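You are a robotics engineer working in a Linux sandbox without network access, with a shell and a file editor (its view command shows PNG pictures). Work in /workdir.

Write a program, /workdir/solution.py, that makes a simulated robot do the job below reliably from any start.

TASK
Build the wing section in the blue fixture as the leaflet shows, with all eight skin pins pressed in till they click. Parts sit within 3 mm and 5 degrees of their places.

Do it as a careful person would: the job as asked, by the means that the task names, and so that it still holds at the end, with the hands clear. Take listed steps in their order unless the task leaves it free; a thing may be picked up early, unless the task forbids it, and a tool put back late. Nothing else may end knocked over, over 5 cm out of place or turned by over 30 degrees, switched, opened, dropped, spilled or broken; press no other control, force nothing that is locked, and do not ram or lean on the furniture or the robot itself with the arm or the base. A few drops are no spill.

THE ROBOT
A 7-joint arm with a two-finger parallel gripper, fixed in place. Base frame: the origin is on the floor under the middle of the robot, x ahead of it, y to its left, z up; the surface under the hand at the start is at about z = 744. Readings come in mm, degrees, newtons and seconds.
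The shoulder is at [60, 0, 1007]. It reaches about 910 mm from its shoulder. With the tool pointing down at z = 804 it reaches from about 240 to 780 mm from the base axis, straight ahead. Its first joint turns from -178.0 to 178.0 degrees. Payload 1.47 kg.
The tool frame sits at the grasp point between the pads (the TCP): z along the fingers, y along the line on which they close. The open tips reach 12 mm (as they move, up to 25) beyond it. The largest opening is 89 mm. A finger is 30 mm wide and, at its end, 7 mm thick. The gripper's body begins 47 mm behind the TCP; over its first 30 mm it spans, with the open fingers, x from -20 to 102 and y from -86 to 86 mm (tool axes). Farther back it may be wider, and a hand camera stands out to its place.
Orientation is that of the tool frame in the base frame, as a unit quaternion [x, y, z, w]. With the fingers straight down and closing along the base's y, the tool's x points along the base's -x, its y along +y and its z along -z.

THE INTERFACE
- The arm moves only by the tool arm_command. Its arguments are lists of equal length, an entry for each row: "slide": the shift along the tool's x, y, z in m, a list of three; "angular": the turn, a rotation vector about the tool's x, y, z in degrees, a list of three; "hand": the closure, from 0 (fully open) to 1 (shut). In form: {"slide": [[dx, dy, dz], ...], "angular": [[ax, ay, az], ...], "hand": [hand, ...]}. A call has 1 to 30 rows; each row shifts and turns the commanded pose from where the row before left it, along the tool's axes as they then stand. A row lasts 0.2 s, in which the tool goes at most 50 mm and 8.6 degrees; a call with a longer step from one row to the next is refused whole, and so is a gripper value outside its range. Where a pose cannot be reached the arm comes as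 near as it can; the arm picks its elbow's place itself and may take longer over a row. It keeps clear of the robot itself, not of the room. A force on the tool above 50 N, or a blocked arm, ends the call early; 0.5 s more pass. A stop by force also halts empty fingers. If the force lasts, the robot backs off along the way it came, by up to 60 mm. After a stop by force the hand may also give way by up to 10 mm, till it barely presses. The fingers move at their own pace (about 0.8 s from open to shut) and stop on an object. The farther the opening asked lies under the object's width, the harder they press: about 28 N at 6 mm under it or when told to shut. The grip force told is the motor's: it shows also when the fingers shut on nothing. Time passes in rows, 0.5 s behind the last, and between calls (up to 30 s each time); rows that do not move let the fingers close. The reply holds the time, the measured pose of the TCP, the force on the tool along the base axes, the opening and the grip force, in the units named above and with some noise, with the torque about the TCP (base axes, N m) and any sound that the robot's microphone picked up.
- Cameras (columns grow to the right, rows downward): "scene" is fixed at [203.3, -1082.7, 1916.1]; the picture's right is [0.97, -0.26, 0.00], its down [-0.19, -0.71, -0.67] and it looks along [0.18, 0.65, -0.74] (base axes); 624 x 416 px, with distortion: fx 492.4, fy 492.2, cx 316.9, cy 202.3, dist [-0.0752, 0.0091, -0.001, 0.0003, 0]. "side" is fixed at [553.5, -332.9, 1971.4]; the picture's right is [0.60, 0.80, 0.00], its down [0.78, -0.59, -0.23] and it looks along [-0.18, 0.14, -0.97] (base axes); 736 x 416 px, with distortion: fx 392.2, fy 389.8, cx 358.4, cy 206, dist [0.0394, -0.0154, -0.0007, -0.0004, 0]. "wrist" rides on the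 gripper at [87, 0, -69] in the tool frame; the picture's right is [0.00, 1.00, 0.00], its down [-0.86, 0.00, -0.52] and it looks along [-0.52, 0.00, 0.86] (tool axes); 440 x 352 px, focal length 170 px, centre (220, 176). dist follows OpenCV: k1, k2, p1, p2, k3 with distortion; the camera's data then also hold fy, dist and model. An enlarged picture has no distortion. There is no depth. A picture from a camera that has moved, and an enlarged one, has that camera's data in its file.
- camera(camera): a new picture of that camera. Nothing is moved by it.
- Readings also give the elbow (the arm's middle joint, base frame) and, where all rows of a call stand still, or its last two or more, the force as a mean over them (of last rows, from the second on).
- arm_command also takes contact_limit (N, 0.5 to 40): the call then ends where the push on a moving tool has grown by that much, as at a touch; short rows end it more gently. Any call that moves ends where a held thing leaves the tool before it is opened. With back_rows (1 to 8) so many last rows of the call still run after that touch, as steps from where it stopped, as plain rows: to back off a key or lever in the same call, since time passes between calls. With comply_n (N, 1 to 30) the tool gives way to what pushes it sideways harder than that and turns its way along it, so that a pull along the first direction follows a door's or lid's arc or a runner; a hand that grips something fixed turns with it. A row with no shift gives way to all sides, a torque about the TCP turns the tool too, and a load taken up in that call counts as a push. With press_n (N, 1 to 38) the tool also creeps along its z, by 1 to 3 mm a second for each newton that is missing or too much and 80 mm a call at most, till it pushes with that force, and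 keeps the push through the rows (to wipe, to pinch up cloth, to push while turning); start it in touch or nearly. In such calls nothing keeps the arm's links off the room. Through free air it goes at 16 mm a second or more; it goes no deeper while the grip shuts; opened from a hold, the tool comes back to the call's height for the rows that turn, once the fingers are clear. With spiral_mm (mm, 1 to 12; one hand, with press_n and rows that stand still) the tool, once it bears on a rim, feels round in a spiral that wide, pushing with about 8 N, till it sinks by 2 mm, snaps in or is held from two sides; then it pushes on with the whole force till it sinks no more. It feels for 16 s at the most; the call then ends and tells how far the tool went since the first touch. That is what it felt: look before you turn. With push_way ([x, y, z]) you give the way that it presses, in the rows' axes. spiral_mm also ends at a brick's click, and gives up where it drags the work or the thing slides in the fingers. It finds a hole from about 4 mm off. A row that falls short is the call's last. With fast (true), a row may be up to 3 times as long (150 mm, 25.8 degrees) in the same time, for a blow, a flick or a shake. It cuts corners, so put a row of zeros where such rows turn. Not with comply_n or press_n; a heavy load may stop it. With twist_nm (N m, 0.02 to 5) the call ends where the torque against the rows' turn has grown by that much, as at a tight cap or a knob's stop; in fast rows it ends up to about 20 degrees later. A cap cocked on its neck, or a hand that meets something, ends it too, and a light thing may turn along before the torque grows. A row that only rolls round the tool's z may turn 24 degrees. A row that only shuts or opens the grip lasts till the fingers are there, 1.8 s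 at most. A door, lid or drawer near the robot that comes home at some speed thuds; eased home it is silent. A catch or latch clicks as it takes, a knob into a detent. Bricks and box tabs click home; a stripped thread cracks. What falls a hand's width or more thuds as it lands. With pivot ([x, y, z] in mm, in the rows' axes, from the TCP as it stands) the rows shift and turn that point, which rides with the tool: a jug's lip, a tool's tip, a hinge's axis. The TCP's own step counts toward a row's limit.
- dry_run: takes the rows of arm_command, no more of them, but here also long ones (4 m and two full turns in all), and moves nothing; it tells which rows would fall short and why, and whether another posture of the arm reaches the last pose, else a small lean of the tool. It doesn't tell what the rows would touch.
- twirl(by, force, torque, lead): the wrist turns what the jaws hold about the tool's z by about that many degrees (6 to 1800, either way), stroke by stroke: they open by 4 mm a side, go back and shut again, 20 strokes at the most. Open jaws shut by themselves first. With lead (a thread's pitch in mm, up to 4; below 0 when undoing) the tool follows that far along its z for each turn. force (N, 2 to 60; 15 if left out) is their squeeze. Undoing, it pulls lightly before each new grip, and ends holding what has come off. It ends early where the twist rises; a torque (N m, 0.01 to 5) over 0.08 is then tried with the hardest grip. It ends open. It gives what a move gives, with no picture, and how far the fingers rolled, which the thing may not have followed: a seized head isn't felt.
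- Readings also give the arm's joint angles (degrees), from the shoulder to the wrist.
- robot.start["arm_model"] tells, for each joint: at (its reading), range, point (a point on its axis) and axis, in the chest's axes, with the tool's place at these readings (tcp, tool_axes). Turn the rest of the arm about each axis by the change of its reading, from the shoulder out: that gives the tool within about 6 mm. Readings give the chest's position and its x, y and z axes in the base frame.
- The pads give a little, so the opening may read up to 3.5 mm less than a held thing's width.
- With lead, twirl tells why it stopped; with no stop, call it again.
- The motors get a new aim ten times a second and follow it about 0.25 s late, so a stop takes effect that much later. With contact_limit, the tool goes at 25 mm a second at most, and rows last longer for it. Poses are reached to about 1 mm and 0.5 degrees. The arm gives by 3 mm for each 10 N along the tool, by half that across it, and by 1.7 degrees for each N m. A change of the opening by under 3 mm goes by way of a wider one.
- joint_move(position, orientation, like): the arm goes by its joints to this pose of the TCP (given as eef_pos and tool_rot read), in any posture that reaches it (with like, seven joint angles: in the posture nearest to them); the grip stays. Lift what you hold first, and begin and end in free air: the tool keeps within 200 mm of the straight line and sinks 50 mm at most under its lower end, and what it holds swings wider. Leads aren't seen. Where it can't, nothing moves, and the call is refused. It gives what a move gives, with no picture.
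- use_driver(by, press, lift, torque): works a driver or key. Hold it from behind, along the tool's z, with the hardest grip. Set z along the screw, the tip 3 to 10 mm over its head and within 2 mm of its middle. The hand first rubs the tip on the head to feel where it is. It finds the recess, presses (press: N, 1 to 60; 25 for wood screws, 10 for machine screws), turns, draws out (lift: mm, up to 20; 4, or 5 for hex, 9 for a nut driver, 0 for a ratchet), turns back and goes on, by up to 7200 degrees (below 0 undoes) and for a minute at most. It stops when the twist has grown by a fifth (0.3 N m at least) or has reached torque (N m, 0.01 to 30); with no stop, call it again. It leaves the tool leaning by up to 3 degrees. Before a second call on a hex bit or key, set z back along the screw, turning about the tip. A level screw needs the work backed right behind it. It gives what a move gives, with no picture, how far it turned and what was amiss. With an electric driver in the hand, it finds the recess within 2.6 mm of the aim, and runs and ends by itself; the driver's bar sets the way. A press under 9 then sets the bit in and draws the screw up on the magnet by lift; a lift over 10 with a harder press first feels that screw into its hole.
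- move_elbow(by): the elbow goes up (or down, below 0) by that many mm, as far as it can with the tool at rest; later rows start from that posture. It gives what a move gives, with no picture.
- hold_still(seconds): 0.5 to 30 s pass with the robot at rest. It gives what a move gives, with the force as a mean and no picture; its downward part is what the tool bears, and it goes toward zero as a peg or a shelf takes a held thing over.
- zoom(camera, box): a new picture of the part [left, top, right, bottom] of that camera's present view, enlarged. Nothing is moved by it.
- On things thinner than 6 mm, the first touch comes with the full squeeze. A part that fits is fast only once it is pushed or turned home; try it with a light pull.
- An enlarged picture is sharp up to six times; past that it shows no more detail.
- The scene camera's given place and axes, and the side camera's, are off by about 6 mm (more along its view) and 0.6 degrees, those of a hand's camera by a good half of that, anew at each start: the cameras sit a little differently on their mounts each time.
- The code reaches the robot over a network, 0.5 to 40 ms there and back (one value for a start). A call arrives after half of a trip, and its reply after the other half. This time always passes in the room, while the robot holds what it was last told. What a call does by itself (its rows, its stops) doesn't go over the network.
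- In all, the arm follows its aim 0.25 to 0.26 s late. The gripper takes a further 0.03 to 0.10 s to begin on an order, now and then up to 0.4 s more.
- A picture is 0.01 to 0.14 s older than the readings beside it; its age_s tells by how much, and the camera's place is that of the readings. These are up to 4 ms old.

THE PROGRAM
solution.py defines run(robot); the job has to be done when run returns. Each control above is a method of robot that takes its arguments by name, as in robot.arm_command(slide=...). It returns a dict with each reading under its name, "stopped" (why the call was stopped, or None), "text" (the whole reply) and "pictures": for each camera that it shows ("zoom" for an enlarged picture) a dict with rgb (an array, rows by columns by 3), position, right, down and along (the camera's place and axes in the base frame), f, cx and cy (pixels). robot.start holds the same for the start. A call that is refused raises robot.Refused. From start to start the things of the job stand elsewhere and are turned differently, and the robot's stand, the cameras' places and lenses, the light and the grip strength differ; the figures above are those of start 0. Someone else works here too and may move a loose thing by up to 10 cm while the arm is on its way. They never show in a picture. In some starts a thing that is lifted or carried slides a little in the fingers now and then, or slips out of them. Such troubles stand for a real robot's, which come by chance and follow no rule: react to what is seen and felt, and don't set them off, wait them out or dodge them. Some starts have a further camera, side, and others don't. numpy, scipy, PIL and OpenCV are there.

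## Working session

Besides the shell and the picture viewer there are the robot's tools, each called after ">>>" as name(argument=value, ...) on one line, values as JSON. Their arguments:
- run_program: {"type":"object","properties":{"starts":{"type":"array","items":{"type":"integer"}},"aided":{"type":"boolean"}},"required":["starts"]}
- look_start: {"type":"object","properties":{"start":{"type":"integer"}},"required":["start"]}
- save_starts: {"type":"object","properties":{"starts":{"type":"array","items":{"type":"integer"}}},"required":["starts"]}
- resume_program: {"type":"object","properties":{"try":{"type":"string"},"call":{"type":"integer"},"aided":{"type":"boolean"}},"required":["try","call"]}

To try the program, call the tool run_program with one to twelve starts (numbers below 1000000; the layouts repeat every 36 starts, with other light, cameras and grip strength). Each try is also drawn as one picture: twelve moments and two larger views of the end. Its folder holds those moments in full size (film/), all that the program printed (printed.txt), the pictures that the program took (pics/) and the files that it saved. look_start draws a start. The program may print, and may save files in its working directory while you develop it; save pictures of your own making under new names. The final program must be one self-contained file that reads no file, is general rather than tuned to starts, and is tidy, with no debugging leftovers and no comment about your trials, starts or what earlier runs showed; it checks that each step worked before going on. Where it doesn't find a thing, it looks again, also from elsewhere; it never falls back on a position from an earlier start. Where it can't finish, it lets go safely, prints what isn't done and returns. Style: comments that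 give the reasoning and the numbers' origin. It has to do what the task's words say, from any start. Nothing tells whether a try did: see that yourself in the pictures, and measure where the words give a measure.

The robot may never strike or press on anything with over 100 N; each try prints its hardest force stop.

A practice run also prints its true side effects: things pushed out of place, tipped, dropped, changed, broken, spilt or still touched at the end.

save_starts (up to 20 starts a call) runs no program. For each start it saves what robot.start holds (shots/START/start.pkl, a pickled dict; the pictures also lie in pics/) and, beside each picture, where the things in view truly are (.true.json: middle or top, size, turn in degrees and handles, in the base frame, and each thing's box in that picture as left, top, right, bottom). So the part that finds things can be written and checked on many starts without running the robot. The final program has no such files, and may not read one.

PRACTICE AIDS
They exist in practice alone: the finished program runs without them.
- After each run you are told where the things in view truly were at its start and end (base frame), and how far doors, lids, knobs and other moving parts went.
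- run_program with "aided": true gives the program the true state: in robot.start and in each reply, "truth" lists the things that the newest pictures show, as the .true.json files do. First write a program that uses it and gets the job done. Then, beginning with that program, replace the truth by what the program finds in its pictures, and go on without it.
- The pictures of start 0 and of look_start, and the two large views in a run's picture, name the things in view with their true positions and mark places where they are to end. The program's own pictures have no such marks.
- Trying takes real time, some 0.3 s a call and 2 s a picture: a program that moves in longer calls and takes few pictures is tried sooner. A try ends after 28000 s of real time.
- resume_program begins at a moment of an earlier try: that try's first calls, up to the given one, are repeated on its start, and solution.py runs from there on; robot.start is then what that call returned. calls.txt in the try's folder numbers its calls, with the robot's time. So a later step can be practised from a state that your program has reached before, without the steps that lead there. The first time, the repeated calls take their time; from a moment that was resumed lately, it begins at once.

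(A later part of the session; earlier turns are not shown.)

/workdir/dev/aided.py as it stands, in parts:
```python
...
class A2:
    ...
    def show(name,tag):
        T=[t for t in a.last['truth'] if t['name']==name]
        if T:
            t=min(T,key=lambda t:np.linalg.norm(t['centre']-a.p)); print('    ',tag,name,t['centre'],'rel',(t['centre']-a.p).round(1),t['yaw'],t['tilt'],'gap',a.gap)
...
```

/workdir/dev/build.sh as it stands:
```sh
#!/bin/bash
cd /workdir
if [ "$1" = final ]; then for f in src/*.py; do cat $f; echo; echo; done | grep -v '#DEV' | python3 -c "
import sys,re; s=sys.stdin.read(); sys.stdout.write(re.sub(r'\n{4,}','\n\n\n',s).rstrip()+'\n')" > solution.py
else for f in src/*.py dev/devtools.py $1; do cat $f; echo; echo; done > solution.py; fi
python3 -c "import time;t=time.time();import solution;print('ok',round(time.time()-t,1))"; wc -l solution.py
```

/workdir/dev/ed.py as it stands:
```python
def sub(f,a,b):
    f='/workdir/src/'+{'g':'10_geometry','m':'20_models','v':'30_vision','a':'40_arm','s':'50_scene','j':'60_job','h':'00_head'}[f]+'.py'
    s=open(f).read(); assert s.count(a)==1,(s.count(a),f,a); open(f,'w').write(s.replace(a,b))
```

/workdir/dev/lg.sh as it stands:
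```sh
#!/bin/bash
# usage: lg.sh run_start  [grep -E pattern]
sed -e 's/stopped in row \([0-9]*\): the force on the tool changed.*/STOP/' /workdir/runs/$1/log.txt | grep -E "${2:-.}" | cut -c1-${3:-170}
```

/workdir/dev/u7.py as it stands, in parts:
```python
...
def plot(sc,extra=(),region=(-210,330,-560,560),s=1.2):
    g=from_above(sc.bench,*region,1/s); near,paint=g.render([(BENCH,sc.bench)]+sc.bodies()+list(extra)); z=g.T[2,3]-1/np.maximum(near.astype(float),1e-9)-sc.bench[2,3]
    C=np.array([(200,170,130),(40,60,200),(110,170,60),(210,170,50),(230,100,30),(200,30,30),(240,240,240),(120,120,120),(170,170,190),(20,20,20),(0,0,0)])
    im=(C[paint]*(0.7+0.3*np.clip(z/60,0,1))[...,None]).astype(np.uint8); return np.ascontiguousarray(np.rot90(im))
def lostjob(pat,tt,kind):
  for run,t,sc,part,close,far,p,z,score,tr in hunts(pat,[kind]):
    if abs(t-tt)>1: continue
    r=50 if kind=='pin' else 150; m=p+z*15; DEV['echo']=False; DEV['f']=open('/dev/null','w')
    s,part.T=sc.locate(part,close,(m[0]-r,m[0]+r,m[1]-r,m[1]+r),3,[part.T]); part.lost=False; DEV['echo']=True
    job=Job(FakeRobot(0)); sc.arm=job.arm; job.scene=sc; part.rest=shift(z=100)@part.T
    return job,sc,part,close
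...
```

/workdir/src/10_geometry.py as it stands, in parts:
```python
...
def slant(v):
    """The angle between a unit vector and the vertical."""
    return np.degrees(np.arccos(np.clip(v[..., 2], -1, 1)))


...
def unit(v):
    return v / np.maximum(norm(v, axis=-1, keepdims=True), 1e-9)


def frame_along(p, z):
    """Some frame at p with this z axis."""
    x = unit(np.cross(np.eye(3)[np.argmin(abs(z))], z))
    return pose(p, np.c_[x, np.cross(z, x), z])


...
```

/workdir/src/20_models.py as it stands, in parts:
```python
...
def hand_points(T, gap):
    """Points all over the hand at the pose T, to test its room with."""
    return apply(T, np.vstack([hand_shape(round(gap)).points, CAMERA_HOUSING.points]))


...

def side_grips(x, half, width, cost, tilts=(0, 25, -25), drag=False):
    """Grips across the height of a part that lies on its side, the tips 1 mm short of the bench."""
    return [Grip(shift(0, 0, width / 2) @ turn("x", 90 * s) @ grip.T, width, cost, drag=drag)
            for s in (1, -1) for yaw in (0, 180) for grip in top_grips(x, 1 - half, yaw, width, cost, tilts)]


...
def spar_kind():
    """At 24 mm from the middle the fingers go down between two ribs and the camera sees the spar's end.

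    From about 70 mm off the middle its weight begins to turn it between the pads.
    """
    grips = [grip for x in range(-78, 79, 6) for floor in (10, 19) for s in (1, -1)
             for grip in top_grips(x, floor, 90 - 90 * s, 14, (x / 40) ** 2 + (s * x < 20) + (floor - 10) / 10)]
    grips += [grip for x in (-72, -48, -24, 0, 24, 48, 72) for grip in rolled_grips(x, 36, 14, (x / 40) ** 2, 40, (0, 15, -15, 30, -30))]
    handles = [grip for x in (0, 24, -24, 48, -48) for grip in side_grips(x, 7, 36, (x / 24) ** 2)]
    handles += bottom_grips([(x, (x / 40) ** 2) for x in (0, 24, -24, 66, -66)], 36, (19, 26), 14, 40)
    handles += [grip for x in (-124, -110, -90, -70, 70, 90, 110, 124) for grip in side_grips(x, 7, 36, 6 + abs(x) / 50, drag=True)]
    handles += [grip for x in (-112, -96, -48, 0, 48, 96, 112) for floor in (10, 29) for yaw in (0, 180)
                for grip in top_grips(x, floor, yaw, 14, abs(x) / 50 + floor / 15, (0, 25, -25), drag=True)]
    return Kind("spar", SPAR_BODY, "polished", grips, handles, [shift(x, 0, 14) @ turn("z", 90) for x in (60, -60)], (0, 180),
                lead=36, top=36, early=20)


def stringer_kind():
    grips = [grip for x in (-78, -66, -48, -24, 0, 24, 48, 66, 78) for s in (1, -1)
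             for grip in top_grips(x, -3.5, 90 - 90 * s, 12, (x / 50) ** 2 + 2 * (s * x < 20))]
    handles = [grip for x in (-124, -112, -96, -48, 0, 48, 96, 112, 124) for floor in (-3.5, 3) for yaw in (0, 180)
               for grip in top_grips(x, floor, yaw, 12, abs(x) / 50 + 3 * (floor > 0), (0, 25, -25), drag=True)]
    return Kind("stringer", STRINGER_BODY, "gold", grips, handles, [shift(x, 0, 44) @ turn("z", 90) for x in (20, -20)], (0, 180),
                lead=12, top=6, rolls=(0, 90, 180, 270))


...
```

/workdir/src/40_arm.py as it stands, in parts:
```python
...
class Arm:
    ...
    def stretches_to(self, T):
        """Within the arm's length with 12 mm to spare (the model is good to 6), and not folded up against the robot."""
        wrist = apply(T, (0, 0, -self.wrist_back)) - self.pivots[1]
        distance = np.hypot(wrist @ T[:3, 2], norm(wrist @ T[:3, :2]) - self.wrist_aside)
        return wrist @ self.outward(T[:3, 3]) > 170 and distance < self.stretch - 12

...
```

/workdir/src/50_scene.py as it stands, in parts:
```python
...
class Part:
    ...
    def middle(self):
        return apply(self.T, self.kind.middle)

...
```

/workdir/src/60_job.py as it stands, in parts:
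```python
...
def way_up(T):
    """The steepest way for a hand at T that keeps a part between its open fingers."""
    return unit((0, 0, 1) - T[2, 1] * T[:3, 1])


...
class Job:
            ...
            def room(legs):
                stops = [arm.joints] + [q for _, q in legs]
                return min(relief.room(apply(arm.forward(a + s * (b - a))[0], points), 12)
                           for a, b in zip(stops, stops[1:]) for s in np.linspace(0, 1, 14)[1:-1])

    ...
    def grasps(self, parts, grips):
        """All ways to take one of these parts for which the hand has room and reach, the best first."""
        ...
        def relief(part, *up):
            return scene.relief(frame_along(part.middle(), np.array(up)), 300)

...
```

```bash
cd /workdir; export OMP_NUM_THREADS=1 OPENBLAS_NUM_THREADS=1; cat > /tmp/e1.py <<'EOF'
exec(open('dev/ed.py').read())
sub('m','''def side_grips(x, half, width, cost, tilts=(0, 25, -25), drag=False):''','''DRAG_TILTS = (0, 25, -25, 45, -45)  # a hand that leans far draws in what lies at the end of its reach


def side_grips(x, half, width, cost, tilts=(0, 25, -25), drag=False):''')
sub('m','''    handles += [grip for x in (-124, -110, -90, -70, 70, 90, 110, 124) for grip in side_grips(x, 7, 36, 6 + abs(x) / 50, drag=True)]
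''','''    handles += [grip for x in (-124, -110, -90, -70, 70, 90, 110, 124)
                for grip in side_grips(x, 7, 36, 6 + abs(x) / 50, DRAG_TILTS, drag=True)]
''')
sub('m','''abs(x) / 50 + floor / 15, (0, 25, -25), drag=True)]''','''abs(x) / 50 + floor / 15, DRAG_TILTS, drag=True)]''')
sub('m','''abs(x) / 50 + 3 * (floor > 0), (0, 25, -25), drag=True)]''','''abs(x) / 50 + 3 * (floor > 0), DRAG_TILTS, drag=True)]''')
EOF
python3 /tmp/e1.py; dev/build.sh; cat > dev/u12.py <<'EOF'
exec(open('dev/u7.py').read().rsplit("if __name__",1)[0])
job,sc,part,close=lostjob('025_start224',218.6,'spar')
sim(job,SPAR)
EOF
python3 dev/u12.py 2>&1 | tail; ls runs | head -50 | tr '\n' ' '; ls runs/013_start48
```

```text
ok 0.5
1953 solution.py
GIVEUP 0
002_start0 003_start0 004_start0 005_start0 006_start0 007_start0 008_start9 009_start1 009_start13 009_start2 009_start4 009_start7 009_start8 010_start0 010_start1 010_start2 010_start8 011_start1 011_start17 011_start2 011_start4 011_start5 011_start8 012_start36 012_start37 012_start38 012_start39 012_start40 012_start41 012_start42 012_start43 012_start44 012_start45 012_start46 012_start47 013_start48 013_start49 013_start50 013_start51 013_start52 013_start53 013_start54 013_start55 013_start72 013_start77 013_start80 013_start83 014_start108 014_start109 014_start110 calls.txt
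film.png
log.txt
printed.txt
solution.py
views.pkl
```

```bash
cd /workdir; export OMP_NUM_THREADS=1 OPENBLAS_NUM_THREADS=1; grep -n "def sim" -A14 dev/hunts.py dev/*.py | head -30; cat > dev/u12.py <<'EOF'
exec(open('dev/u7.py').read().rsplit("if __name__",1)[0])
job,sc,part,close=lostjob('025_start224',218.6,'spar')
arm=job.arm
gs=list(job.grasps([part],SPAR.handles)); print(len(gs))
for g in SPAR.handles:
    T=part.T@g.start
    if slant(-T[:3,2])<63 and arm.stretches_to(T):
        up=unit(np.round(25*way_up(T))/25); rel=sc.relief(frame_along(part.middle(),up),300)
        print(g.T[:3,3].round(),round(float(slant(-T[:3,2]))),rel.room(hand_points(T,50),3), hand_points(T,50)[:,2].min()-sc.bench[2,3])
show([plot(sc,s=.9)],1)
EOF
python3 dev/u12.py 2>&1 | tail -20
```

```text
dev/t5.py:10:def sim(job,kind,n=6):
dev/t5.py-11-    "play the planner with ideal outcomes"
dev/t5.py-12-    sc=job.scene; sc.held=None
dev/t5.py-13-    for _ in range(n):
dev/t5.py-14-        if not job.open_seats(kind): print('done'); return
dev/t5.py-15-        seat=job.open_seats(kind)[0]; t=time.time()
dev/t5.py-16-        try: g=job.choose(kind,seat)
dev/t5.py-17-        except GiveUp as e: print('GIVEUP',round(time.time()-t)); return
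dev/t5.py-18-        print('%4.1f'%(time.time()-t),end=' '); devgrasp(job,g); p=g.part; p.T=g.outcome if g.purpose=='aside' else g.goal; p.tried.append(g.grip.cost)
dev/t5.py-19-        if g.purpose=='seat': p.seat=g.goal
dev/t5.py-20-        if g.purpose!='aside' or slant(p.T[:3,2])<1 and kind not in (RIB,PIN): p.rest=p.T
dev/t5.py-21-def setT(sc,p,xyz,z):
dev/t5.py-22-    p.T=min([q for q in [p.T]],key=id)
dev/t5.py-23-if __name__=='__main__':
dev/t5.py-24-    for a in sys.argv[1:]:
[-72.  -0. -13.] 61 -26.95888281222028 -11.346886841405308
[-60.  -0. -13.] 61 -27.77446432588863 -11.346886841405308
[-66.  -0.   1.] 50 -18.741906589372846 -9.676659588692132
[-60.  -0.  -3.] 52 -18.168952493503625 -9.374461436604179
[-72.  -0.  -3.] 52 -18.410247910477196 -9.374461436604179
[-66.  -0.   1.] 50 -18.741906589372846 -9.676659588692132
[-72.  -0.  -3.] 52 -18.410247910477196 -9.374461436604179
[-60.  -0.  -3.] 52 -18.16895249350351 -9.374461436604179
[-66.  -0.  -4.] 50 -13.742097810720935 -6.462721540259395
[-60.  -0.  -8.] 52 -13.1691437148516 -6.160523388171441
[-72.  -0.  -8.] 52 -13.410439131825285 -6.160523388171441
[-66.  -0.  -4.] 50 -13.742097810720935 -6.462721540259395
[-72.  -0.  -8.] 52 -13.410439131825356 -6.160523388171555
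[-60.  -0.  -8.] 52 -13.169143714851671 -6.160523388171555
[-141.  -22.   18.] 45 -164.51169944534104 2.2224538259978317
[-141.  -22.   18.] 45 -247.24319284416697 -1.9668386315162252
[-127.  -22.   18.] 45 -157.4406316334755 2.2224538259978317
[-127.  -22.   18.] 45 -157.4406316334755 -1.9668386315162252
[-107.  -22.   18.] 45 -145.85611628212143 2.2224538259978317
[-107.  -22.   18.] 45 -145.85611628212143 -1.9668386315162252
```

>>> run_program(starts=[300,301,302,303,304,305,306,307,324,325,326,327])

```text
start 300: the program ran to its end; ended at 563 s after 455 calls; force stops 0; side effects: none; picture: runs/027_start300/film.png
truly, at the start (base frame, mm): wing rib middle [116.0, 594.0, 773.0], turned -45.0 degrees; wing rib middle [140.0, 570.0, 773.0], turned -45.0 degrees; wing rib middle [164.0, 546.0, 773.0], turned -45.0 degrees; wing rib middle [188.0, 522.0, 773.0], turned -45.0 degrees; wing rib middle [212.0, 498.0, 773.0], turned -45.0 degrees; wing spar middle [497.0, 253.0, 758.0], turned 37.0 degrees; stringer middle [91.0, 645.0, 746.0], turned 50.0 degrees; wing spar middle [489.0, 173.0, 758.0], turned 43.0 degrees; stringer middle [-5.0, 668.0, 746.0], turned -152.0 degrees; skin panel middle [627.0, 123.0, 754.0], turned 47.0 degrees; skin pin middle [584.0, -55.0, 771.0], turned 45.0 degrees; skin pin middle [610.0, -30.0, 771.0], turned 45.0 degrees; skin pin middle [635.0, -4.0, 771.0], turned 45.0 degrees; skin pin middle [660.0, 21.0, 771.0], turned 45.0 degrees; skin pin middle [686.0, 47.0, 771.0], turned 45.0 degrees; skin pin middle [711.0, 72.0, 771.0], turned 45.0 degrees
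truly, at the end (base frame, mm): wing rib middle [290.0, 434.0, 777.0], turned -45.0 degrees; wing rib middle [325.0, 400.0, 777.0], turned -45.0 degrees; wing rib middle [359.0, 366.0, 777.0], turned -45.0 degrees; wing rib middle [393.0, 332.0, 777.0], turned -45.0 degrees; wing rib middle [426.0, 298.0, 777.0], turned -45.0 degrees; wing spar middle [392.0, 400.0, 784.0], turned 135.0 degrees; stringer middle [363.0, 371.0, 796.0], turned 135.0 degrees; wing spar middle [307.0, 315.0, 784.0], turned 135.0 degrees; stringer middle [336.0, 343.0, 796.0], turned -45.0 degrees; skin panel middle [350.0, 357.0, 817.0], turned 135.0 degrees; skin pin middle [443.0, 349.0, 817.0], turned 90.0 degrees; skin pin middle [324.0, 298.0, 817.0], turned 45.0 degrees; skin pin middle [409.0, 383.0, 817.0], turned 45.0 degrees; skin pin middle [290.0, 332.0, 817.0], turned 45.0 degrees; skin pin middle [375.0, 417.0, 817.0], turned 45.0 degrees; skin pin middle [256.0, 366.0, 817.0], turned 45.0 degrees
Trying again: the rib slipped out of the fingers
The wing section is built and all eight pins are home.

start 301: the program ran to its end; ended at 522 s after 406 calls; force stops 0; side effects: none; picture: runs/027_start301/film.png
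truly, at the start (base frame, mm): wing rib middle [502.0, 438.0, 773.0], turned -90.0 degrees; wing rib middle [502.0, 404.0, 773.0], turned -90.0 degrees; wing rib middle [502.0, 370.0, 773.0], turned -90.0 degrees; wing rib middle [502.0, 336.0, 773.0], turned -90.0 degrees; wing rib middle [502.0, 302.0, 773.0], turned -90.0 degrees; wing spar middle [560.0, -74.0, 758.0], turned 12.0 degrees; stringer middle [486.0, 484.0, 746.0], turned 0.0 degrees; wing spar middle [500.0, -129.0, 758.0], turned 0.0 degrees; stringer middle [438.0, 565.0, 746.0], turned 154.0 degrees; skin panel middle [522.0, -239.0, 754.0], turned 4.0 degrees; skin pin middle [374.0, -352.0, 771.0], turned 0.0 degrees; skin pin middle [410.0, -352.0, 771.0], turned 0.0 degrees; skin pin middle [446.0, -352.0, 771.0], turned 0.0 degrees; skin pin middle [482.0, -352.0, 771.0], turned 0.0 degrees; skin pin middle [518.0, -352.0, 771.0], turned 0.0 degrees; skin pin middle [554.0, -352.0, 771.0], turned 0.0 degrees
truly, at the end (base frame, mm): wing rib middle [513.0, 201.0, 777.0], turned -90.0 degrees; wing rib middle [513.0, 153.0, 777.0], turned -90.0 degrees; wing rib middle [513.0, 105.0, 777.0], turned -90.0 degrees; wing rib middle [513.0, 57.0, 777.0], turned -90.0 degrees; wing rib middle [513.0, 9.0, 777.0], turned -90.0 degrees; wing spar middle [440.0, 105.0, 784.0], turned 90.0 degrees; stringer middle [520.0, 105.0, 796.0], turned 90.0 degrees; wing spar middle [560.0, 105.0, 784.0], turned 90.0 degrees; stringer middle [480.0, 106.0, 796.0], turned -90.0 degrees; skin panel middle [500.0, 105.0, 817.0], turned 90.0 degrees; skin pin middle [560.0, 129.0, 817.0], turned 45.0 degrees; skin pin middle [560.0, 177.0, 817.0], turned 45.0 degrees; skin pin middle [440.0, 177.0, 817.0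], turned 90.0 degrees; skin pin middle [440.0, 129.0, 817.0], turned 45.0 degrees; skin pin middle [560.0, 81.0, 817.0], turned 45.0 degrees; skin pin middle [440.0, 81.0, 817.0], turned 45.0 degrees
The wing section is built and all eight pins are home.

start 302: the program ran to its end; ended at 514 s after 404 calls; force stops 0; side effects: none; picture: runs/027_start302/film.png
truly, at the start (base frame, mm): wing rib middle [185.0, 593.0, 773.0], turned -45.0 degrees; wing rib middle [211.0, 570.0, 773.0], turned -45.0 degrees; wing rib middle [235.0, 546.0, 773.0], turned -45.0 degrees; wing rib middle [259.0, 522.0, 773.0], turned -45.0 degrees; wing rib middle [283.0, 498.0, 773.0], turned -45.0 degrees; wing spar middle [524.0, 225.0, 758.0], turned -141.0 degrees; stringer middle [130.0, 613.0, 746.0], turned 49.0 degrees; wing spar middle [600.0, 226.0, 758.0], turned 43.0 degrees; stringer middle [111.0, 700.0, 746.0], turned 63.0 degrees; skin panel middle [673.0, 120.0, 754.0], turned 52.0 degrees; skin pin middle [655.0, -55.0, 771.0], turned 45.0 degrees; skin pin middle [680.0, -30.0, 771.0], turned 45.0 degrees; skin pin middle [706.0, -4.0, 771.0], turned 45.0 degrees; skin pin middle [731.0, 21.0, 771.0], turned 45.0 degrees; skin pin middle [757.0, 47.0, 771.0], turned 45.0 degrees; skin pin middle [782.0, 72.0, 771.0], turned 45.0 degrees
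truly, at the end (base frame, mm): wing rib middle [361.0, 434.0, 777.0], turned -45.0 degrees; wing rib middle [395.0, 400.0, 777.0], turned -45.0 degrees; wing rib middle [429.0, 366.0, 777.0], turned -45.0 degrees; wing rib middle [463.0, 332.0, 777.0], turned -45.0 degrees; wing rib middle [497.0, 298.0, 777.0], turned -45.0 degrees; wing spar middle [378.0, 315.0, 784.0], turned -45.0 degrees; stringer middle [434.0, 372.0, 796.0], turned -45.0 degrees; wing spar middle [463.0, 399.0, 784.0], turned -45.0 degrees; stringer middle [407.0, 343.0, 796.0], turned 135.0 degrees; skin panel middle [420.0, 357.0, 817.0], turned -45.0 degrees; skin pin middle [361.0, 332.0, 817.0], turned 90.0 degrees; skin pin middle [446.0, 416.0, 817.0], turned 45.0 degrees; skin pin middle [327.0, 366.0, 817.0], turned 45.0 degrees; skin pin middle [412.0, 450.0, 817.0], turned 45.0 degrees; skin pin middle [480.0, 383.0, 817.0], turned 90.0 degrees; skin pin middle [395.0, 298.0, 817.0], turned 90.0 degrees
The wing section is built and all eight pins are home.

start 303: the program ran to its end; ended at 803 s after 672 calls; force stops 0; side effects: none; picture: runs/027_start303/film.png
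truly, at the start (base frame, mm): wing rib middle [452.0, 338.0, 773.0], turned -90.0 degrees; wing rib middle [452.0, 304.0, 773.0], turned -90.0 degrees; wing rib middle [452.0, 270.0, 773.0], turned -90.0 degrees; wing rib middle [452.0, 236.0, 773.0], turned -90.0 degrees; wing rib middle [452.0, 202.0, 773.0], turned -90.0 degrees; wing spar middle [432.0, -177.0, 758.0], turned -1.0 degrees; stringer middle [495.0, 412.0, 746.0], turned 17.0 degrees; wing spar middle [480.0, -239.0, 758.0], turned -6.0 degrees; stringer middle [477.0, 516.0, 746.0], turned -159.0 degrees; skin panel middle [439.0, -358.0, 754.0], turned 0.0 degrees; skin pin middle [324.0, -452.0, 771.0], turned 0.0 degrees; skin pin middle [360.0, -452.0, 771.0], turned 0.0 degrees; skin pin middle [396.0, -452.0, 771.0], turned 0.0 degrees; skin pin middle [432.0, -452.0, 771.0], turned 0.0 degrees; skin pin middle [468.0, -452.0, 771.0], turned 0.0 degrees; skin pin middle [504.0, -452.0, 771.0], turned 0.0 degrees
truly, at the end (base frame, mm): wing rib middle [462.0, 101.0, 777.0], turned -90.0 degrees; wing rib middle [462.0, 53.0, 777.0], turned -90.0 degrees; wing rib middle [462.0, 5.0, 777.0], turned -90.0 degrees; wing rib middle [462.0, -43.0, 777.0], turned -90.0 degrees; wing rib middle [462.0, -91.0, 777.0], turned -90.0 degrees; wing spar middle [390.0, 5.0, 784.0], turned 90.0 degrees; stringer middle [470.0, 5.0, 796.0], turned 90.0 degrees; wing spar middle [510.0, 5.0, 784.0], turned 90.0 degrees; stringer middle [430.0, 5.0, 796.0], turned -90.0 degrees; skin panel middle [450.0, 5.0, 817.0], turned 90.0 degrees; skin pin middle [390.0, -67.0, 817.0], turned 45.0 degrees; skin pin middle [510.0, -67.0, 817.0], turned 45.0 degrees; skin pin middle [390.0, -19.0, 817.0],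 turned 45.0 degrees; skin pin middle [510.0, -19.0, 817.0], turned 45.0 degrees; skin pin middle [510.0, 29.0, 817.0], turned 45.0 degrees; skin pin middle [510.0, 77.0, 817.0], turned 45.0 degrees
Trying again: the pin slipped out of the fingers
Trying again: the pin won't go into its place
Trying again: the pin won't go into its place
The wing section is built and all eight pins are home.

start 304: the program ran to its end; ended at 527 s after 421 calls; force stops 0; side effects: none; picture: runs/027_start304/film.png
truly, at the start (base frame, mm): wing rib middle [452.0, 238.0, 773.0], turned -90.0 degrees; wing rib middle [452.0, 204.0, 773.0], turned -90.0 degrees; wing rib middle [452.0, 170.0, 773.0], turned -90.0 degrees; wing rib middle [452.0, 136.0, 773.0], turned -90.0 degrees; wing rib middle [452.0, 102.0, 773.0], turned -90.0 degrees; wing spar middle [402.0, -273.0, 758.0], turned -10.0 degrees; stringer middle [519.0, 303.0, 746.0], turned -10.0 degrees; wing spar middle [394.0, -331.0, 758.0], turned 3.0 degrees; stringer middle [461.0, 400.0, 746.0], turned 159.0 degrees; skin panel middle [483.0, -441.0, 754.0], turned 4.0 degrees; skin pin middle [324.0, -552.0, 771.0], turned 0.0 degrees; skin pin middle [360.0, -552.0, 771.0], turned 0.0 degrees; skin pin middle [396.0, -552.0, 771.0], turned 0.0 degrees; skin pin middle [432.0, -552.0, 771.0], turned 0.0 degrees; skin pin middle [468.0, -552.0, 771.0], turned 0.0 degrees; skin pin middle [504.0, -552.0, 771.0], turned 0.0 degrees
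truly, at the end (base frame, mm): wing rib middle [463.0, 1.0, 777.0], turned -90.0 degrees; wing rib middle [463.0, -47.0, 777.0], turned -90.0 degrees; wing rib middle [463.0, -95.0, 777.0], turned -90.0 degrees; wing rib middle [463.0, -143.0, 777.0], turned -90.0 degrees; wing rib middle [463.0, -191.0, 777.0], turned -90.0 degrees; wing spar middle [391.0, -95.0, 784.0], turned -90.0 degrees; stringer middle [471.0, -96.0, 796.0], turned -90.0 degrees; wing spar middle [510.0, -96.0, 784.0], turned -90.0 degrees; stringer middle [430.0, -95.0, 796.0], turned 90.0 degrees; skin panel middle [450.0, -95.0, 817.0], turned -90.0 degrees; skin pin middle [510.0, -120.0, 817.0], turned 45.0 degrees; skin pin middle [391.0, -71.0, 817.0], turned 45.0 degrees; skin pin middle [510.0, -72.0, 817.0], turned 45.0 degrees; skin pin middle [391.0, -23.0, 817.0], turned 45.0 degrees; skin pin middle [510.0, -24.0, 817.0], turned 45.0 degrees; skin pin middle [391.0, -119.0, 817.0], turned 45.0 degrees
The wing section is built and all eight pins are home.

start 305: the program ran to its end; ended at 619 s after 484 calls; force stops 0; side effects: none; picture: runs/027_start305/film.png
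truly, at the start (base frame, mm): wing rib middle [223.0, 559.0, 773.0], turned -45.0 degrees; wing rib middle [247.0, 535.0, 773.0], turned -45.0 degrees; wing rib middle [271.0, 511.0, 773.0], turned -45.0 degrees; wing rib middle [295.0, 487.0, 773.0], turned -45.0 degrees; wing rib middle [319.0, 463.0, 773.0], turned -45.0 degrees; wing spar middle [604.0, 193.0, 758.0], turned 43.0 degrees; stringer middle [114.0, 706.0, 746.0], turned 34.0 degrees; wing spar middle [622.0, 156.0, 758.0], turned 45.0 degrees; stringer middle [202.0, 620.0, 746.0], turned 33.0 degrees; skin panel middle [711.0, 101.0, 754.0], turned -139.0 degrees; skin pin middle [690.0, -91.0, 771.0], turned 45.0 degrees; skin pin middle [716.0, -65.0, 771.0], turned 45.0 degrees; skin pin middle [741.0, -40.0, 771.0], turned 45.0 degrees; skin pin middle [767.0, -14.0, 771.0], turned 45.0 degrees; skin pin middle [792.0, 11.0, 771.0], turned 45.0 degrees; skin pin middle [817.0, 37.0, 771.0], turned 45.0 degrees
truly, at the end (base frame, mm): wing rib middle [431.0, 365.0, 777.0], turned -45.0 degrees; wing rib middle [397.0, 398.0, 777.0], turned -45.0 degrees; wing rib middle [465.0, 330.0, 777.0], turned -45.0 degrees; wing rib middle [499.0, 296.0, 777.0], turned -45.0 degrees; wing rib middle [533.0, 263.0, 777.0], turned -45.0 degrees; wing spar middle [499.0, 364.0, 784.0], turned -45.0 degrees; stringer middle [442.0, 308.0, 796.0], turned 135.0 degrees; wing spar middle [414.0, 279.0, 784.0], turned -45.0 degrees; stringer middle [470.0, 336.0, 796.0], turned -45.0 degrees; skin panel middle [456.0, 322.0, 817.0], turned 135.0 degrees; skin pin middle [482.0, 381.0, 817.0], turned 90.0 degrees; skin pin middle [363.0, 330.0, 817.0], turned 45.0 degrees; skin pin middle [448.0, 415.0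, 817.0], turned 45.0 degrees; skin pin middle [516.0, 347.0, 817.0], turned 90.0 degrees; skin pin middle [397.0, 296.0, 817.0], turned 45.0 degrees; skin pin middle [431.0, 262.0, 817.0], turned 90.0 degrees
Trying again: the rib slipped out of the fingers
The wing section is built and all eight pins are home.

start 306: the program ran to its end; ended at 538 s after 424 calls; force stops 0; side effects: none; picture: runs/027_start306/film.png
truly, at the start (base frame, mm): wing rib middle [402.0, 338.0, 773.0], turned -90.0 degrees; wing rib middle [402.0, 304.0, 773.0], turned -90.0 degrees; wing rib middle [402.0, 270.0, 773.0], turned -90.0 degrees; wing rib middle [402.0, 236.0, 773.0], turned -90.0 degrees; wing rib middle [402.0, 202.0, 773.0], turned -90.0 degrees; wing spar middle [368.0, -171.0, 758.0], turned 7.0 degrees; stringer middle [446.0, 402.0, 746.0], turned -4.0 degrees; wing spar middle [418.0, -240.0, 758.0], turned 0.0 degrees; stringer middle [504.0, 478.0, 746.0], turned -19.0 degrees; skin panel middle [404.0, -351.0, 754.0], turned -3.0 degrees; skin pin middle [274.0, -452.0, 771.0], turned 0.0 degrees; skin pin middle [310.0, -452.0, 771.0], turned 0.0 degrees; skin pin middle [346.0, -452.0, 771.0], turned 0.0 degrees; skin pin middle [382.0, -452.0, 771.0], turned 0.0 degrees; skin pin middle [418.0, -452.0, 771.0], turned 0.0 degrees; skin pin middle [454.0, -452.0, 771.0], turned 0.0 degrees
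truly, at the end (base frame, mm): wing rib middle [412.0, 101.0, 777.0], turned -90.0 degrees; wing rib middle [412.0, 53.0, 777.0], turned -90.0 degrees; wing rib middle [412.0, 5.0, 777.0], turned -90.0 degrees; wing rib middle [412.0, -43.0, 777.0], turned -90.0 degrees; wing rib middle [412.0, -91.0, 777.0], turned -90.0 degrees; wing spar middle [340.0, 5.0, 784.0], turned -90.0 degrees; stringer middle [420.0, 5.0, 796.0], turned 90.0 degrees; wing spar middle [460.0, 5.0, 784.0], turned 90.0 degrees; stringer middle [380.0, 5.0, 796.0], turned 90.0 degrees; skin panel middle [400.0, 5.0, 817.0], turned 90.0 degrees; skin pin middle [340.0, -67.0, 816.0], turned 45.0 degrees; skin pin middle [460.0, -67.0, 817.0], turned 45.0 degrees; skin pin middle [340.0, -19.0, 817.0], turned 45.0 degrees; skin pin middle [460.0, -19.0, 817.0], turned 45.0 degrees; skin pin middle [340.0, 29.0, 817.0], turned 45.0 degrees; skin pin middle [460.0, 29.0, 817.0], turned 45.0 degrees
The wing section is built and all eight pins are home.

start 307: the program ran to its end; ended at 519 s after 414 calls; force stops 0; side effects: none; picture: runs/027_start307/film.png
truly, at the start (base frame, mm): wing rib middle [452.0, 388.0, 773.0], turned -90.0 degrees; wing rib middle [452.0, 354.0, 773.0], turned -90.0 degrees; wing rib middle [452.0, 320.0, 773.0], turned -90.0 degrees; wing rib middle [452.0, 286.0, 773.0], turned -90.0 degrees; wing rib middle [454.0, 252.0, 773.0], turned -90.0 degrees; wing spar middle [509.0, -113.0, 758.0], turned 3.0 degrees; stringer middle [506.0, 425.0, 746.0], turned 0.0 degrees; wing spar middle [472.0, -166.0, 758.0], turned -3.0 degrees; stringer middle [462.0, 525.0, 746.0], turned -7.0 degrees; skin panel middle [432.0, -289.0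, 754.0], turned -5.0 degrees; skin pin middle [324.0, -402.0, 771.0], turned 0.0 degrees; skin pin middle [360.0, -402.0, 771.0], turned 0.0 degrees; skin pin middle [396.0, -402.0, 771.0], turned 0.0 degrees; skin pin middle [432.0, -402.0, 771.0], turned 0.0 degrees; skin pin middle [468.0, -402.0, 771.0], turned 0.0 degrees; skin pin middle [504.0, -402.0, 771.0], turned 0.0 degrees
truly, at the end (base frame, mm): wing rib middle [462.0, 151.0, 777.0], turned -90.0 degrees; wing rib middle [462.0, 103.0, 777.0], turned -90.0 degrees; wing rib middle [463.0, 55.0, 777.0], turned -90.0 degrees; wing rib middle [463.0, 7.0, 777.0], turned -90.0 degrees; wing rib middle [463.0, -41.0, 777.0], turned -90.0 degrees; wing spar middle [390.0, 55.0, 784.0], turned 90.0 degrees; stringer middle [430.0, 55.0, 796.0], turned -90.0 degrees; wing spar middle [510.0, 55.0, 784.0], turned 90.0 degrees; stringer middle [470.0, 56.0, 796.0], turned 90.0 degrees; skin panel middle [450.0, 55.0, 817.0], turned 90.0 degrees; skin pin middle [391.0, -17.0, 817.0], turned 45.0 degrees; skin pin middle [511.0, -17.0, 817.0], turned 45.0 degrees; skin pin middle [510.0, 31.0, 817.0], turned 45.0 degrees; skin pin middle [390.0, 127.0, 817.0], turned 45.0 degrees; skin pin middle [510.0, 127.0, 817.0], turned 45.0 degrees; skin pin middle [510.0, 79.0, 817.0], turned 45.0 degrees
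The wing section is built and all eight pins are home.

start 324: the program ran to its end; ended at 672 s after 525 calls; force stops 0; side effects: none; picture: runs/027_start324/film.png
truly, at the start (base frame, mm): wing rib middle [402.0, 238.0, 773.0], turned -90.0 degrees; wing rib middle [402.0, 204.0, 773.0], turned -90.0 degrees; wing rib middle [402.0, 170.0, 773.0], turned -90.0 degrees; wing rib middle [402.0, 136.0, 773.0], turned -90.0 degrees; wing rib middle [402.0, 102.0, 773.0], turned -90.0 degrees; wing spar middle [416.0, -267.0, 758.0], turned -4.0 degrees; stringer middle [349.0, 287.0, 746.0], turned 4.0 degrees; wing spar middle [413.0, -314.0, 758.0], turned 0.0 degrees; stringer middle [516.0, 391.0, 746.0], turned 27.0 degrees; skin panel middle [615.0, -452.0, 754.0], turned 1.0 degrees; skin pin middle [274.0, -552.0, 771.0], turned 0.0 degrees; skin pin middle [310.0, -552.0, 771.0], turned 0.0 degrees; skin pin middle [346.0, -552.0, 771.0], turned 0.0 degrees; skin pin middle [382.0, -552.0, 771.0], turned 0.0 degrees; skin pin middle [418.0, -552.0, 771.0], turned 0.0 degrees; skin pin middle [454.0, -552.0, 771.0], turned 0.0 degrees
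truly, at the end (base frame, mm): wing rib middle [412.0, 1.0, 777.0], turned -90.0 degrees; wing rib middle [412.0, -47.0, 777.0], turned -90.0 degrees; wing rib middle [412.0, -95.0, 777.0], turned -90.0 degrees; wing rib middle [412.0, -143.0, 777.0], turned -90.0 degrees; wing rib middle [412.0, -191.0, 777.0], turned -90.0 degrees; wing spar middle [339.0, -95.0, 784.0], turned -90.0 degrees; stringer middle [380.0, -94.0, 796.0], turned 90.0 degrees; wing spar middle [460.0, -95.0, 784.0], turned -90.0 degrees; stringer middle [420.0, -95.0, 796.0], turned -90.0 degrees; skin panel middle [400.0, -95.0, 817.0], turned -90.0 degrees; skin pin middle [339.0, -119.0, 817.0], turned 45.0 degrees; skin pin middle [460.0, -119.0, 817.0], turned -107.0 degrees; skin pin middle [340.0, -71.0, 817.0], turned 45.0 degrees; skin pin middle [460.0, -71.0, 817.0], turned 45.0 degrees; skin pin middle [340.0, -23.0, 817.0], turned 44.0 degrees; skin pin middle [460.0, -23.0, 817.0], turned 45.0 degrees
Trying again: the stringer does not lie between the fingers as planned
Trying again: the pin slipped out of the fingers
Trying again: stopped on the way: the held thing left the tool; the commanded pose is now the measured one
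The wing section is built and all eight pins are home.

start 325: the program ran to its end; ended at 121 s after 94 calls; force stops 0; side effects: none; picture: runs/027_start325/film.png
truly, at the start (base frame, mm): wing rib middle [116.0, 594.0, 773.0], turned -45.0 degrees; wing rib middle [140.0, 570.0, 773.0], turned -45.0 degrees; wing rib middle [165.0, 546.0, 773.0], turned -45.0 degrees; wing rib middle [189.0, 522.0, 773.0], turned -45.0 degrees; wing rib middle [213.0, 498.0, 773.0], turned -45.0 degrees; wing spar middle [512.0, 272.0, 758.0], turned 52.0 degrees; stringer middle [117.0, 669.0, 746.0], turned 52.0 degrees; wing spar middle [338.0, 175.0, 758.0], turned -40.0 degrees; stringer middle [39.0, 710.0, 746.0], turned 47.0 degrees; skin panel middle [607.0, 149.0, 754.0], turned 44.0 degrees; skin pin middle [584.0, -55.0, 771.0], turned 45.0 degrees; skin pin middle [610.0, -30.0, 771.0], turned 45.0 degrees; skin pin middle [635.0, -4.0, 771.0], turned 45.0 degrees; skin pin middle [660.0, 21.0, 771.0], turned 45.0 degrees; skin pin middle [686.0, 47.0, 771.0], turned 45.0 degrees; skin pin middle [711.0, 72.0, 771.0], turned 45.0 degrees
truly, at the end (base frame, mm): wing rib middle [116.0, 594.0, 773.0], turned -45.0 degrees; wing rib middle [140.0, 570.0, 773.0], turned -45.0 degrees; wing rib middle [374.0, 362.0, 767.0], turned -110.0 degrees; wing rib middle [393.0, 332.0, 777.0], turned -45.0 degrees; wing rib middle [427.0, 298.0, 777.0], turned -45.0 degrees; wing spar middle [512.0, 272.0, 758.0], turned 52.0 degrees; stringer middle [117.0, 669.0, 746.0], turned 52.0 degrees; wing spar middle [338.0, 175.0, 758.0], turned -40.0 degrees; stringer middle [39.0, 710.0, 746.0], turned 47.0 degrees; skin panel middle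 [607.0, 149.0, 754.0], turned 44.0 degrees; skin pin middle [584.0, -55.0, 771.0], turned 45.0 degrees; skin pin middle [610.0, -30.0, 771.0], turned 45.0 degrees; skin pin middle [635.0, -4.0, 771.0], turned 45.0 degrees; skin pin middle [660.0, 21.0, 771.0], turned 45.0 degrees; skin pin middle [686.0, 47.0, 771.0], turned 45.0 degrees; skin pin middle [711.0, 72.0, 771.0], turned 45.0 degrees
Trying again: stopped on the way: the held thing left the tool; the commanded pose is now the measured one
Stopping: there is no way to take the next rib
Traceback (most recent call last):
  File "solution.py", line 1892, in run
    job.build()
    ~~~~~~~~~^^
  File "solution.py", line 1868, in build
    self.fit_in(kind, self.open_seats(kind)[0])
    ~~~~~~~~~~~^^^^^^^^^^^^^^^^^^^^^^^^^^^^^^^^
  File "solution.py", line 1826, in fit_in
    grasp = self.approach(kind, seat)
  File "solution.py", line 1577, in approach
    grasp = self.choose(kind, seat)
  File "solution.py", line 1566, in choose
    raise GiveUp(f"there is no way to take the next {kind.name}")
<run_path>.GiveUp: there is no way to take the next rib
Not in place: 3 x rib, 2 x spar, 2 x stringer, 1 x skin, 8 x pin

start 326: the program ran to its end; ended at 529 s after 410 calls; force stops 0; side effects: none; picture: runs/027_start326/film.png
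truly, at the start (base frame, mm): wing rib middle [452.0, 388.0, 773.0], turned -90.0 degrees; wing rib middle [452.0, 354.0, 773.0], turned -90.0 degrees; wing rib middle [452.0, 320.0, 773.0], turned -90.0 degrees; wing rib middle [452.0, 286.0, 773.0], turned -90.0 degrees; wing rib middle [452.0, 252.0, 773.0], turned -90.0 degrees; wing spar middle [396.0, -119.0, 758.0], turned -4.0 degrees; stringer middle [469.0, 547.0, 746.0], turned 162.0 degrees; wing spar middle [434.0, -170.0, 758.0], turned 2.0 degrees; stringer middle [535.0, 447.0, 746.0], turned -8.0 degrees; skin panel middle [440.0, -278.0, 754.0], turned -1.0 degrees; skin pin middle [324.0, -402.0, 771.0], turned 0.0 degrees; skin pin middle [360.0, -402.0, 771.0], turned 0.0 degrees; skin pin middle [396.0, -402.0, 771.0], turned 0.0 degrees; skin pin middle [432.0, -402.0, 771.0], turned 0.0 degrees; skin pin middle [468.0, -402.0, 771.0], turned 0.0 degrees; skin pin middle [504.0, -402.0, 771.0], turned 0.0 degrees
truly, at the end (base frame, mm): wing rib middle [463.0, 151.0, 777.0], turned -90.0 degrees; wing rib middle [463.0, 103.0, 777.0], turned -90.0 degrees; wing rib middle [463.0, 55.0, 777.0], turned -90.0 degrees; wing rib middle [462.0, 7.0, 777.0], turned -90.0 degrees; wing rib middle [462.0, -41.0, 777.0], turned -90.0 degrees; wing spar middle [390.0, 55.0, 784.0], turned -90.0 degrees; stringer middle [430.0, 55.0, 796.0], turned -90.0 degrees; wing spar middle [510.0, 55.0, 784.0], turned 90.0 degrees; stringer middle [470.0, 55.0, 796.0], turned 90.0 degrees; skin panel middle [450.0, 55.0, 817.0], turned 90.0 degrees; skin pin middle [390.0, -17.0, 817.0], turned 45.0 degrees; skin pin middle [510.0, -17.0, 817.0], turned 45.0 degrees; skin pin middle [510.0, 31.0, 817.0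], turned 45.0 degrees; skin pin middle [390.0, 127.0, 817.0], turned 45.0 degrees; skin pin middle [510.0, 127.0, 817.0], turned 45.0 degrees; skin pin middle [510.0, 79.0, 817.0], turned 45.0 degrees
The wing section is built and all eight pins are home.

start 327: the program ran to its end; ended at 507 s after 408 calls; force stops 0; side effects: none; picture: runs/027_start327/film.png
truly, at the start (base frame, mm): wing rib middle [402.0, 338.0, 773.0], turned -90.0 degrees; wing rib middle [402.0, 304.0, 773.0], turned -90.0 degrees; wing rib middle [402.0, 270.0, 773.0], turned -90.0 degrees; wing rib middle [402.0, 236.0, 773.0], turned -90.0 degrees; wing rib middle [402.0, 202.0, 773.0], turned -90.0 degrees; wing spar middle [441.0, -195.0, 758.0], turned 0.0 degrees; stringer middle [376.0, 483.0, 746.0], turned -11.0 degrees; wing spar middle [400.0, -229.0, 758.0], turned 0.0 degrees; stringer middle [524.0, 386.0, 746.0], turned 0.0 degrees; skin panel middle [492.0, -345.0, 754.0], turned -174.0 degrees; skin pin middle [274.0, -452.0, 771.0], turned 0.0 degrees; skin pin middle [310.0, -452.0, 771.0], turned 0.0 degrees; skin pin middle [346.0, -452.0, 771.0], turned 0.0 degrees; skin pin middle [382.0, -452.0, 771.0], turned 0.0 degrees; skin pin middle [418.0, -452.0, 771.0], turned 0.0 degrees; skin pin middle [454.0, -452.0, 771.0], turned 0.0 degrees
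truly, at the end (base frame, mm): wing rib middle [412.0, 101.0, 777.0], turned -90.0 degrees; wing rib middle [412.0, 53.0, 777.0], turned -90.0 degrees; wing rib middle [412.0, 5.0, 777.0], turned -90.0 degrees; wing rib middle [412.0, -43.0, 777.0], turned -90.0 degrees; wing rib middle [412.0, -91.0, 777.0], turned -90.0 degrees; wing spar middle [460.0, 5.0, 784.0], turned 90.0 degrees; stringer middle [380.0, 4.0, 796.0], turned 90.0 degrees; wing spar middle [340.0, 5.0, 784.0], turned 90.0 degrees; stringer middle [419.0, 5.0, 796.0], turned 90.0 degrees; skin panel middle [400.0, 5.0, 817.0], turned -90.0 degrees; skin pin middle [340.0, -67.0, 817.0], turned 45.0 degrees; skin pin middle [460.0, -67.0, 817.0], turned 45.0 degrees; skin pin middle [340.0, -19.0, 817.0], turned 45.0 degrees; skin pin middle [460.0, -19.0, 817.0], turned 45.0 degrees; skin pin middle [340.0, 29.0, 817.0], turned 45.0 degrees; skin pin middle [460.0, 29.0, 817.0], turned 45.0 degrees
The wing section is built and all eight pins are home.
```

```bash
cd /workdir; export OMP_NUM_THREADS=1 OPENBLAS_NUM_THREADS=1; dev/lg.sh 027_start325 "." 220 | tail -32; cat dev/last.py; python3 dev/last.py 027_start325
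```

```text
45.6 hold 0.1 -0.02 0.03 0. -0.12 0.09 0.93
45.6 in 0, 0 0.58 -0.1 0.36 -0.19 -0.14 0.11 short 0 -0.8 -1.2 6.3 False
52.4 seated rib 0.08 -0.02 0.14 0.06 0.17 0.06 0.90
52.4 plan rib -10. 231. -4  grip 25. 0. 49  z 0. -0. -1  w 6 roll 0 slant 0 open 20 cost 0.16
55.6 hover rib 0.3 0.16 -0.06 -0. -0.01 -0.03 0.95
60.9 grasped 6.10 -0.4 0.4 -0.2 -0.84 -0. 0.79 -0. 0.17 -0. 
60.9 hold -0.03 -0.01 0.19 0.07 0.22 -0.12 0.92
65.4  scanned 0.18 0.17 6.2 0.03 -0.81 -0.02 0.83 0.88
65.4 hold 0.18 0.14 6.26 0.03 -0.7 -0.02 0.88
69.7 hold 0. -0.06 -0.13 0.07 0.01 0.04 0.89
69.7 in 0, 0 0.98 -0.44 -1.73 0.15 0.28 0.13 short 0 -0.6 1.9 -0.6 False
76.4 seated rib 0.3 0.02 0.04 0.01 0.12 0.04 0.86
76.4 plan rib -10. 265. -4  grip 25. 0. 49  z 0. -0. -1  w 6 roll 0 slant 0 open 20 cost 0.17
80.2 hover rib 0.04 -0.24 -0.02 -0.13 0. -0.02 0.96
85.4 grasped 6.00 0.2 1.2 0.5 -0.49 -0. 0.33 0. 0.07 -0. 
85.4 hold 0.02 -0.02 -0.15 -0.04 -0.05 0.05 0.92
90.0  TEXT 'stopped: the held thing left the tool; the commanded pose is now the measured one' 
90.0 SETBACK stopped on the way: the held thing left the tool; the commanded pose is now the measured one
103.6  blob -2. 2. 91  -0. 0.04 1. 0.25
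103.6  blob -11. 267. -3  0.13 0.01 0.99 0.17
103.6  blob 26. 10. 16  0.41 -0.39 0.82 0.55
103.6  blob 21. 10. 15  0.62 -0.58 0.53 0.55
103.6  blob 7. 11. 15  0.73 -0.69 0.01 0.89
103.6  blob 7. 11. 15  0.73 -0.69 0.01 0.89
103.6  flat 0.60 0.89 0.73 -0.69 0.01 
114.9  blob 8. 11. 15  0.73 -0.69 0.01 0.90
114.9  blob 28. 10. 15  0.51 -0.48 0.71 0.50
114.9  blob 23. 11. 16  0.6 -0.57 0.56 0.51
114.9  blob 8. 11. 15  0.73 -0.69 0.01 0.89
114.9  blob 8. 11. 15  0.73 -0.69 0.01 0.90
114.9  flat 0.70 0.90 0.73 -0.69 0.01 
114.9 hunt rib 7.53 11.4 15.05 0.73 -0.69 0.01 0.90
exec(open('dev/t5.py').read().split("if __name__")[0])
ims=[]
for a in sys.argv[1:]:
    run,t=(a.split(':')+[None])[:2]
    if t is None: t=[l.split()[0] for l in open(f'runs/{run}/log.txt') if l.split()[1]=='hunt'][-1]
    R=runviews(run); k=max(j for j in range(len(R)) if R[j]['t']<=float(t)+.06)
    for r in (R[k-3],R[k-1]):
        im=np.ascontiguousarray(rview(r).rgb.astype(np.uint8)); cv2.putText(im,run[-3:],(2,16),0,.6,(255,0,255),2); ims.append(im)
show(ims,4)
```

View /workdir/pics/s1.png

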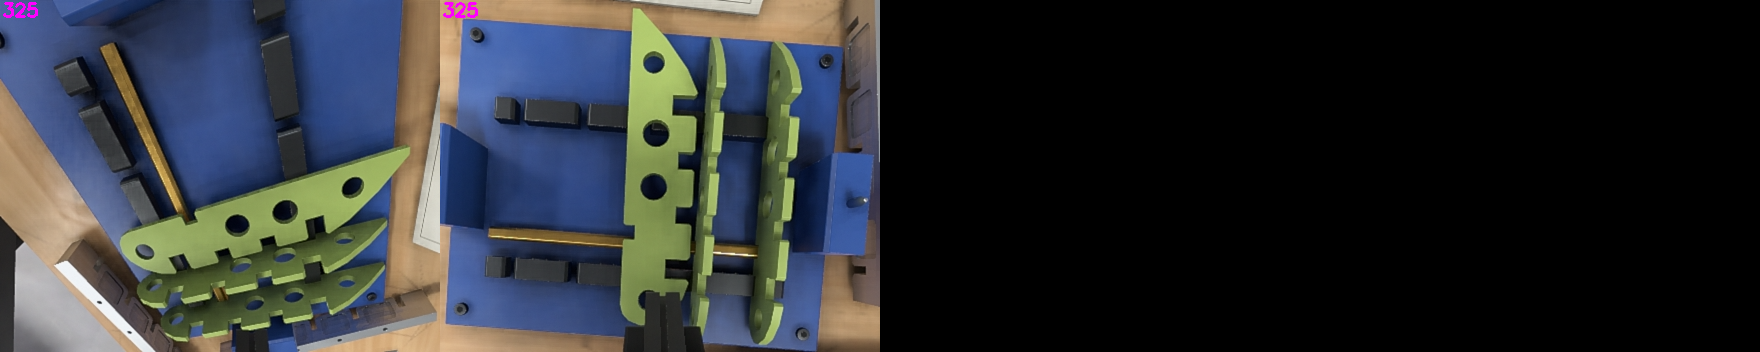

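```bash
cd /workdir; export OMP_NUM_THREADS=1 OPENBLAS_NUM_THREADS=1; time python3 dev/mc.py rib 160 2>&1 | tail -30; cp pics/s1.png pics/mc_rib.png
```

```text
Counter({'stand seat': 72, 'seat': 35, 'aside seat': 32, 'aside stand seat': 21}) time [0. 1. 5.]
real	0m33.483s
user	1m3.126s
sys	0m1.739s
```

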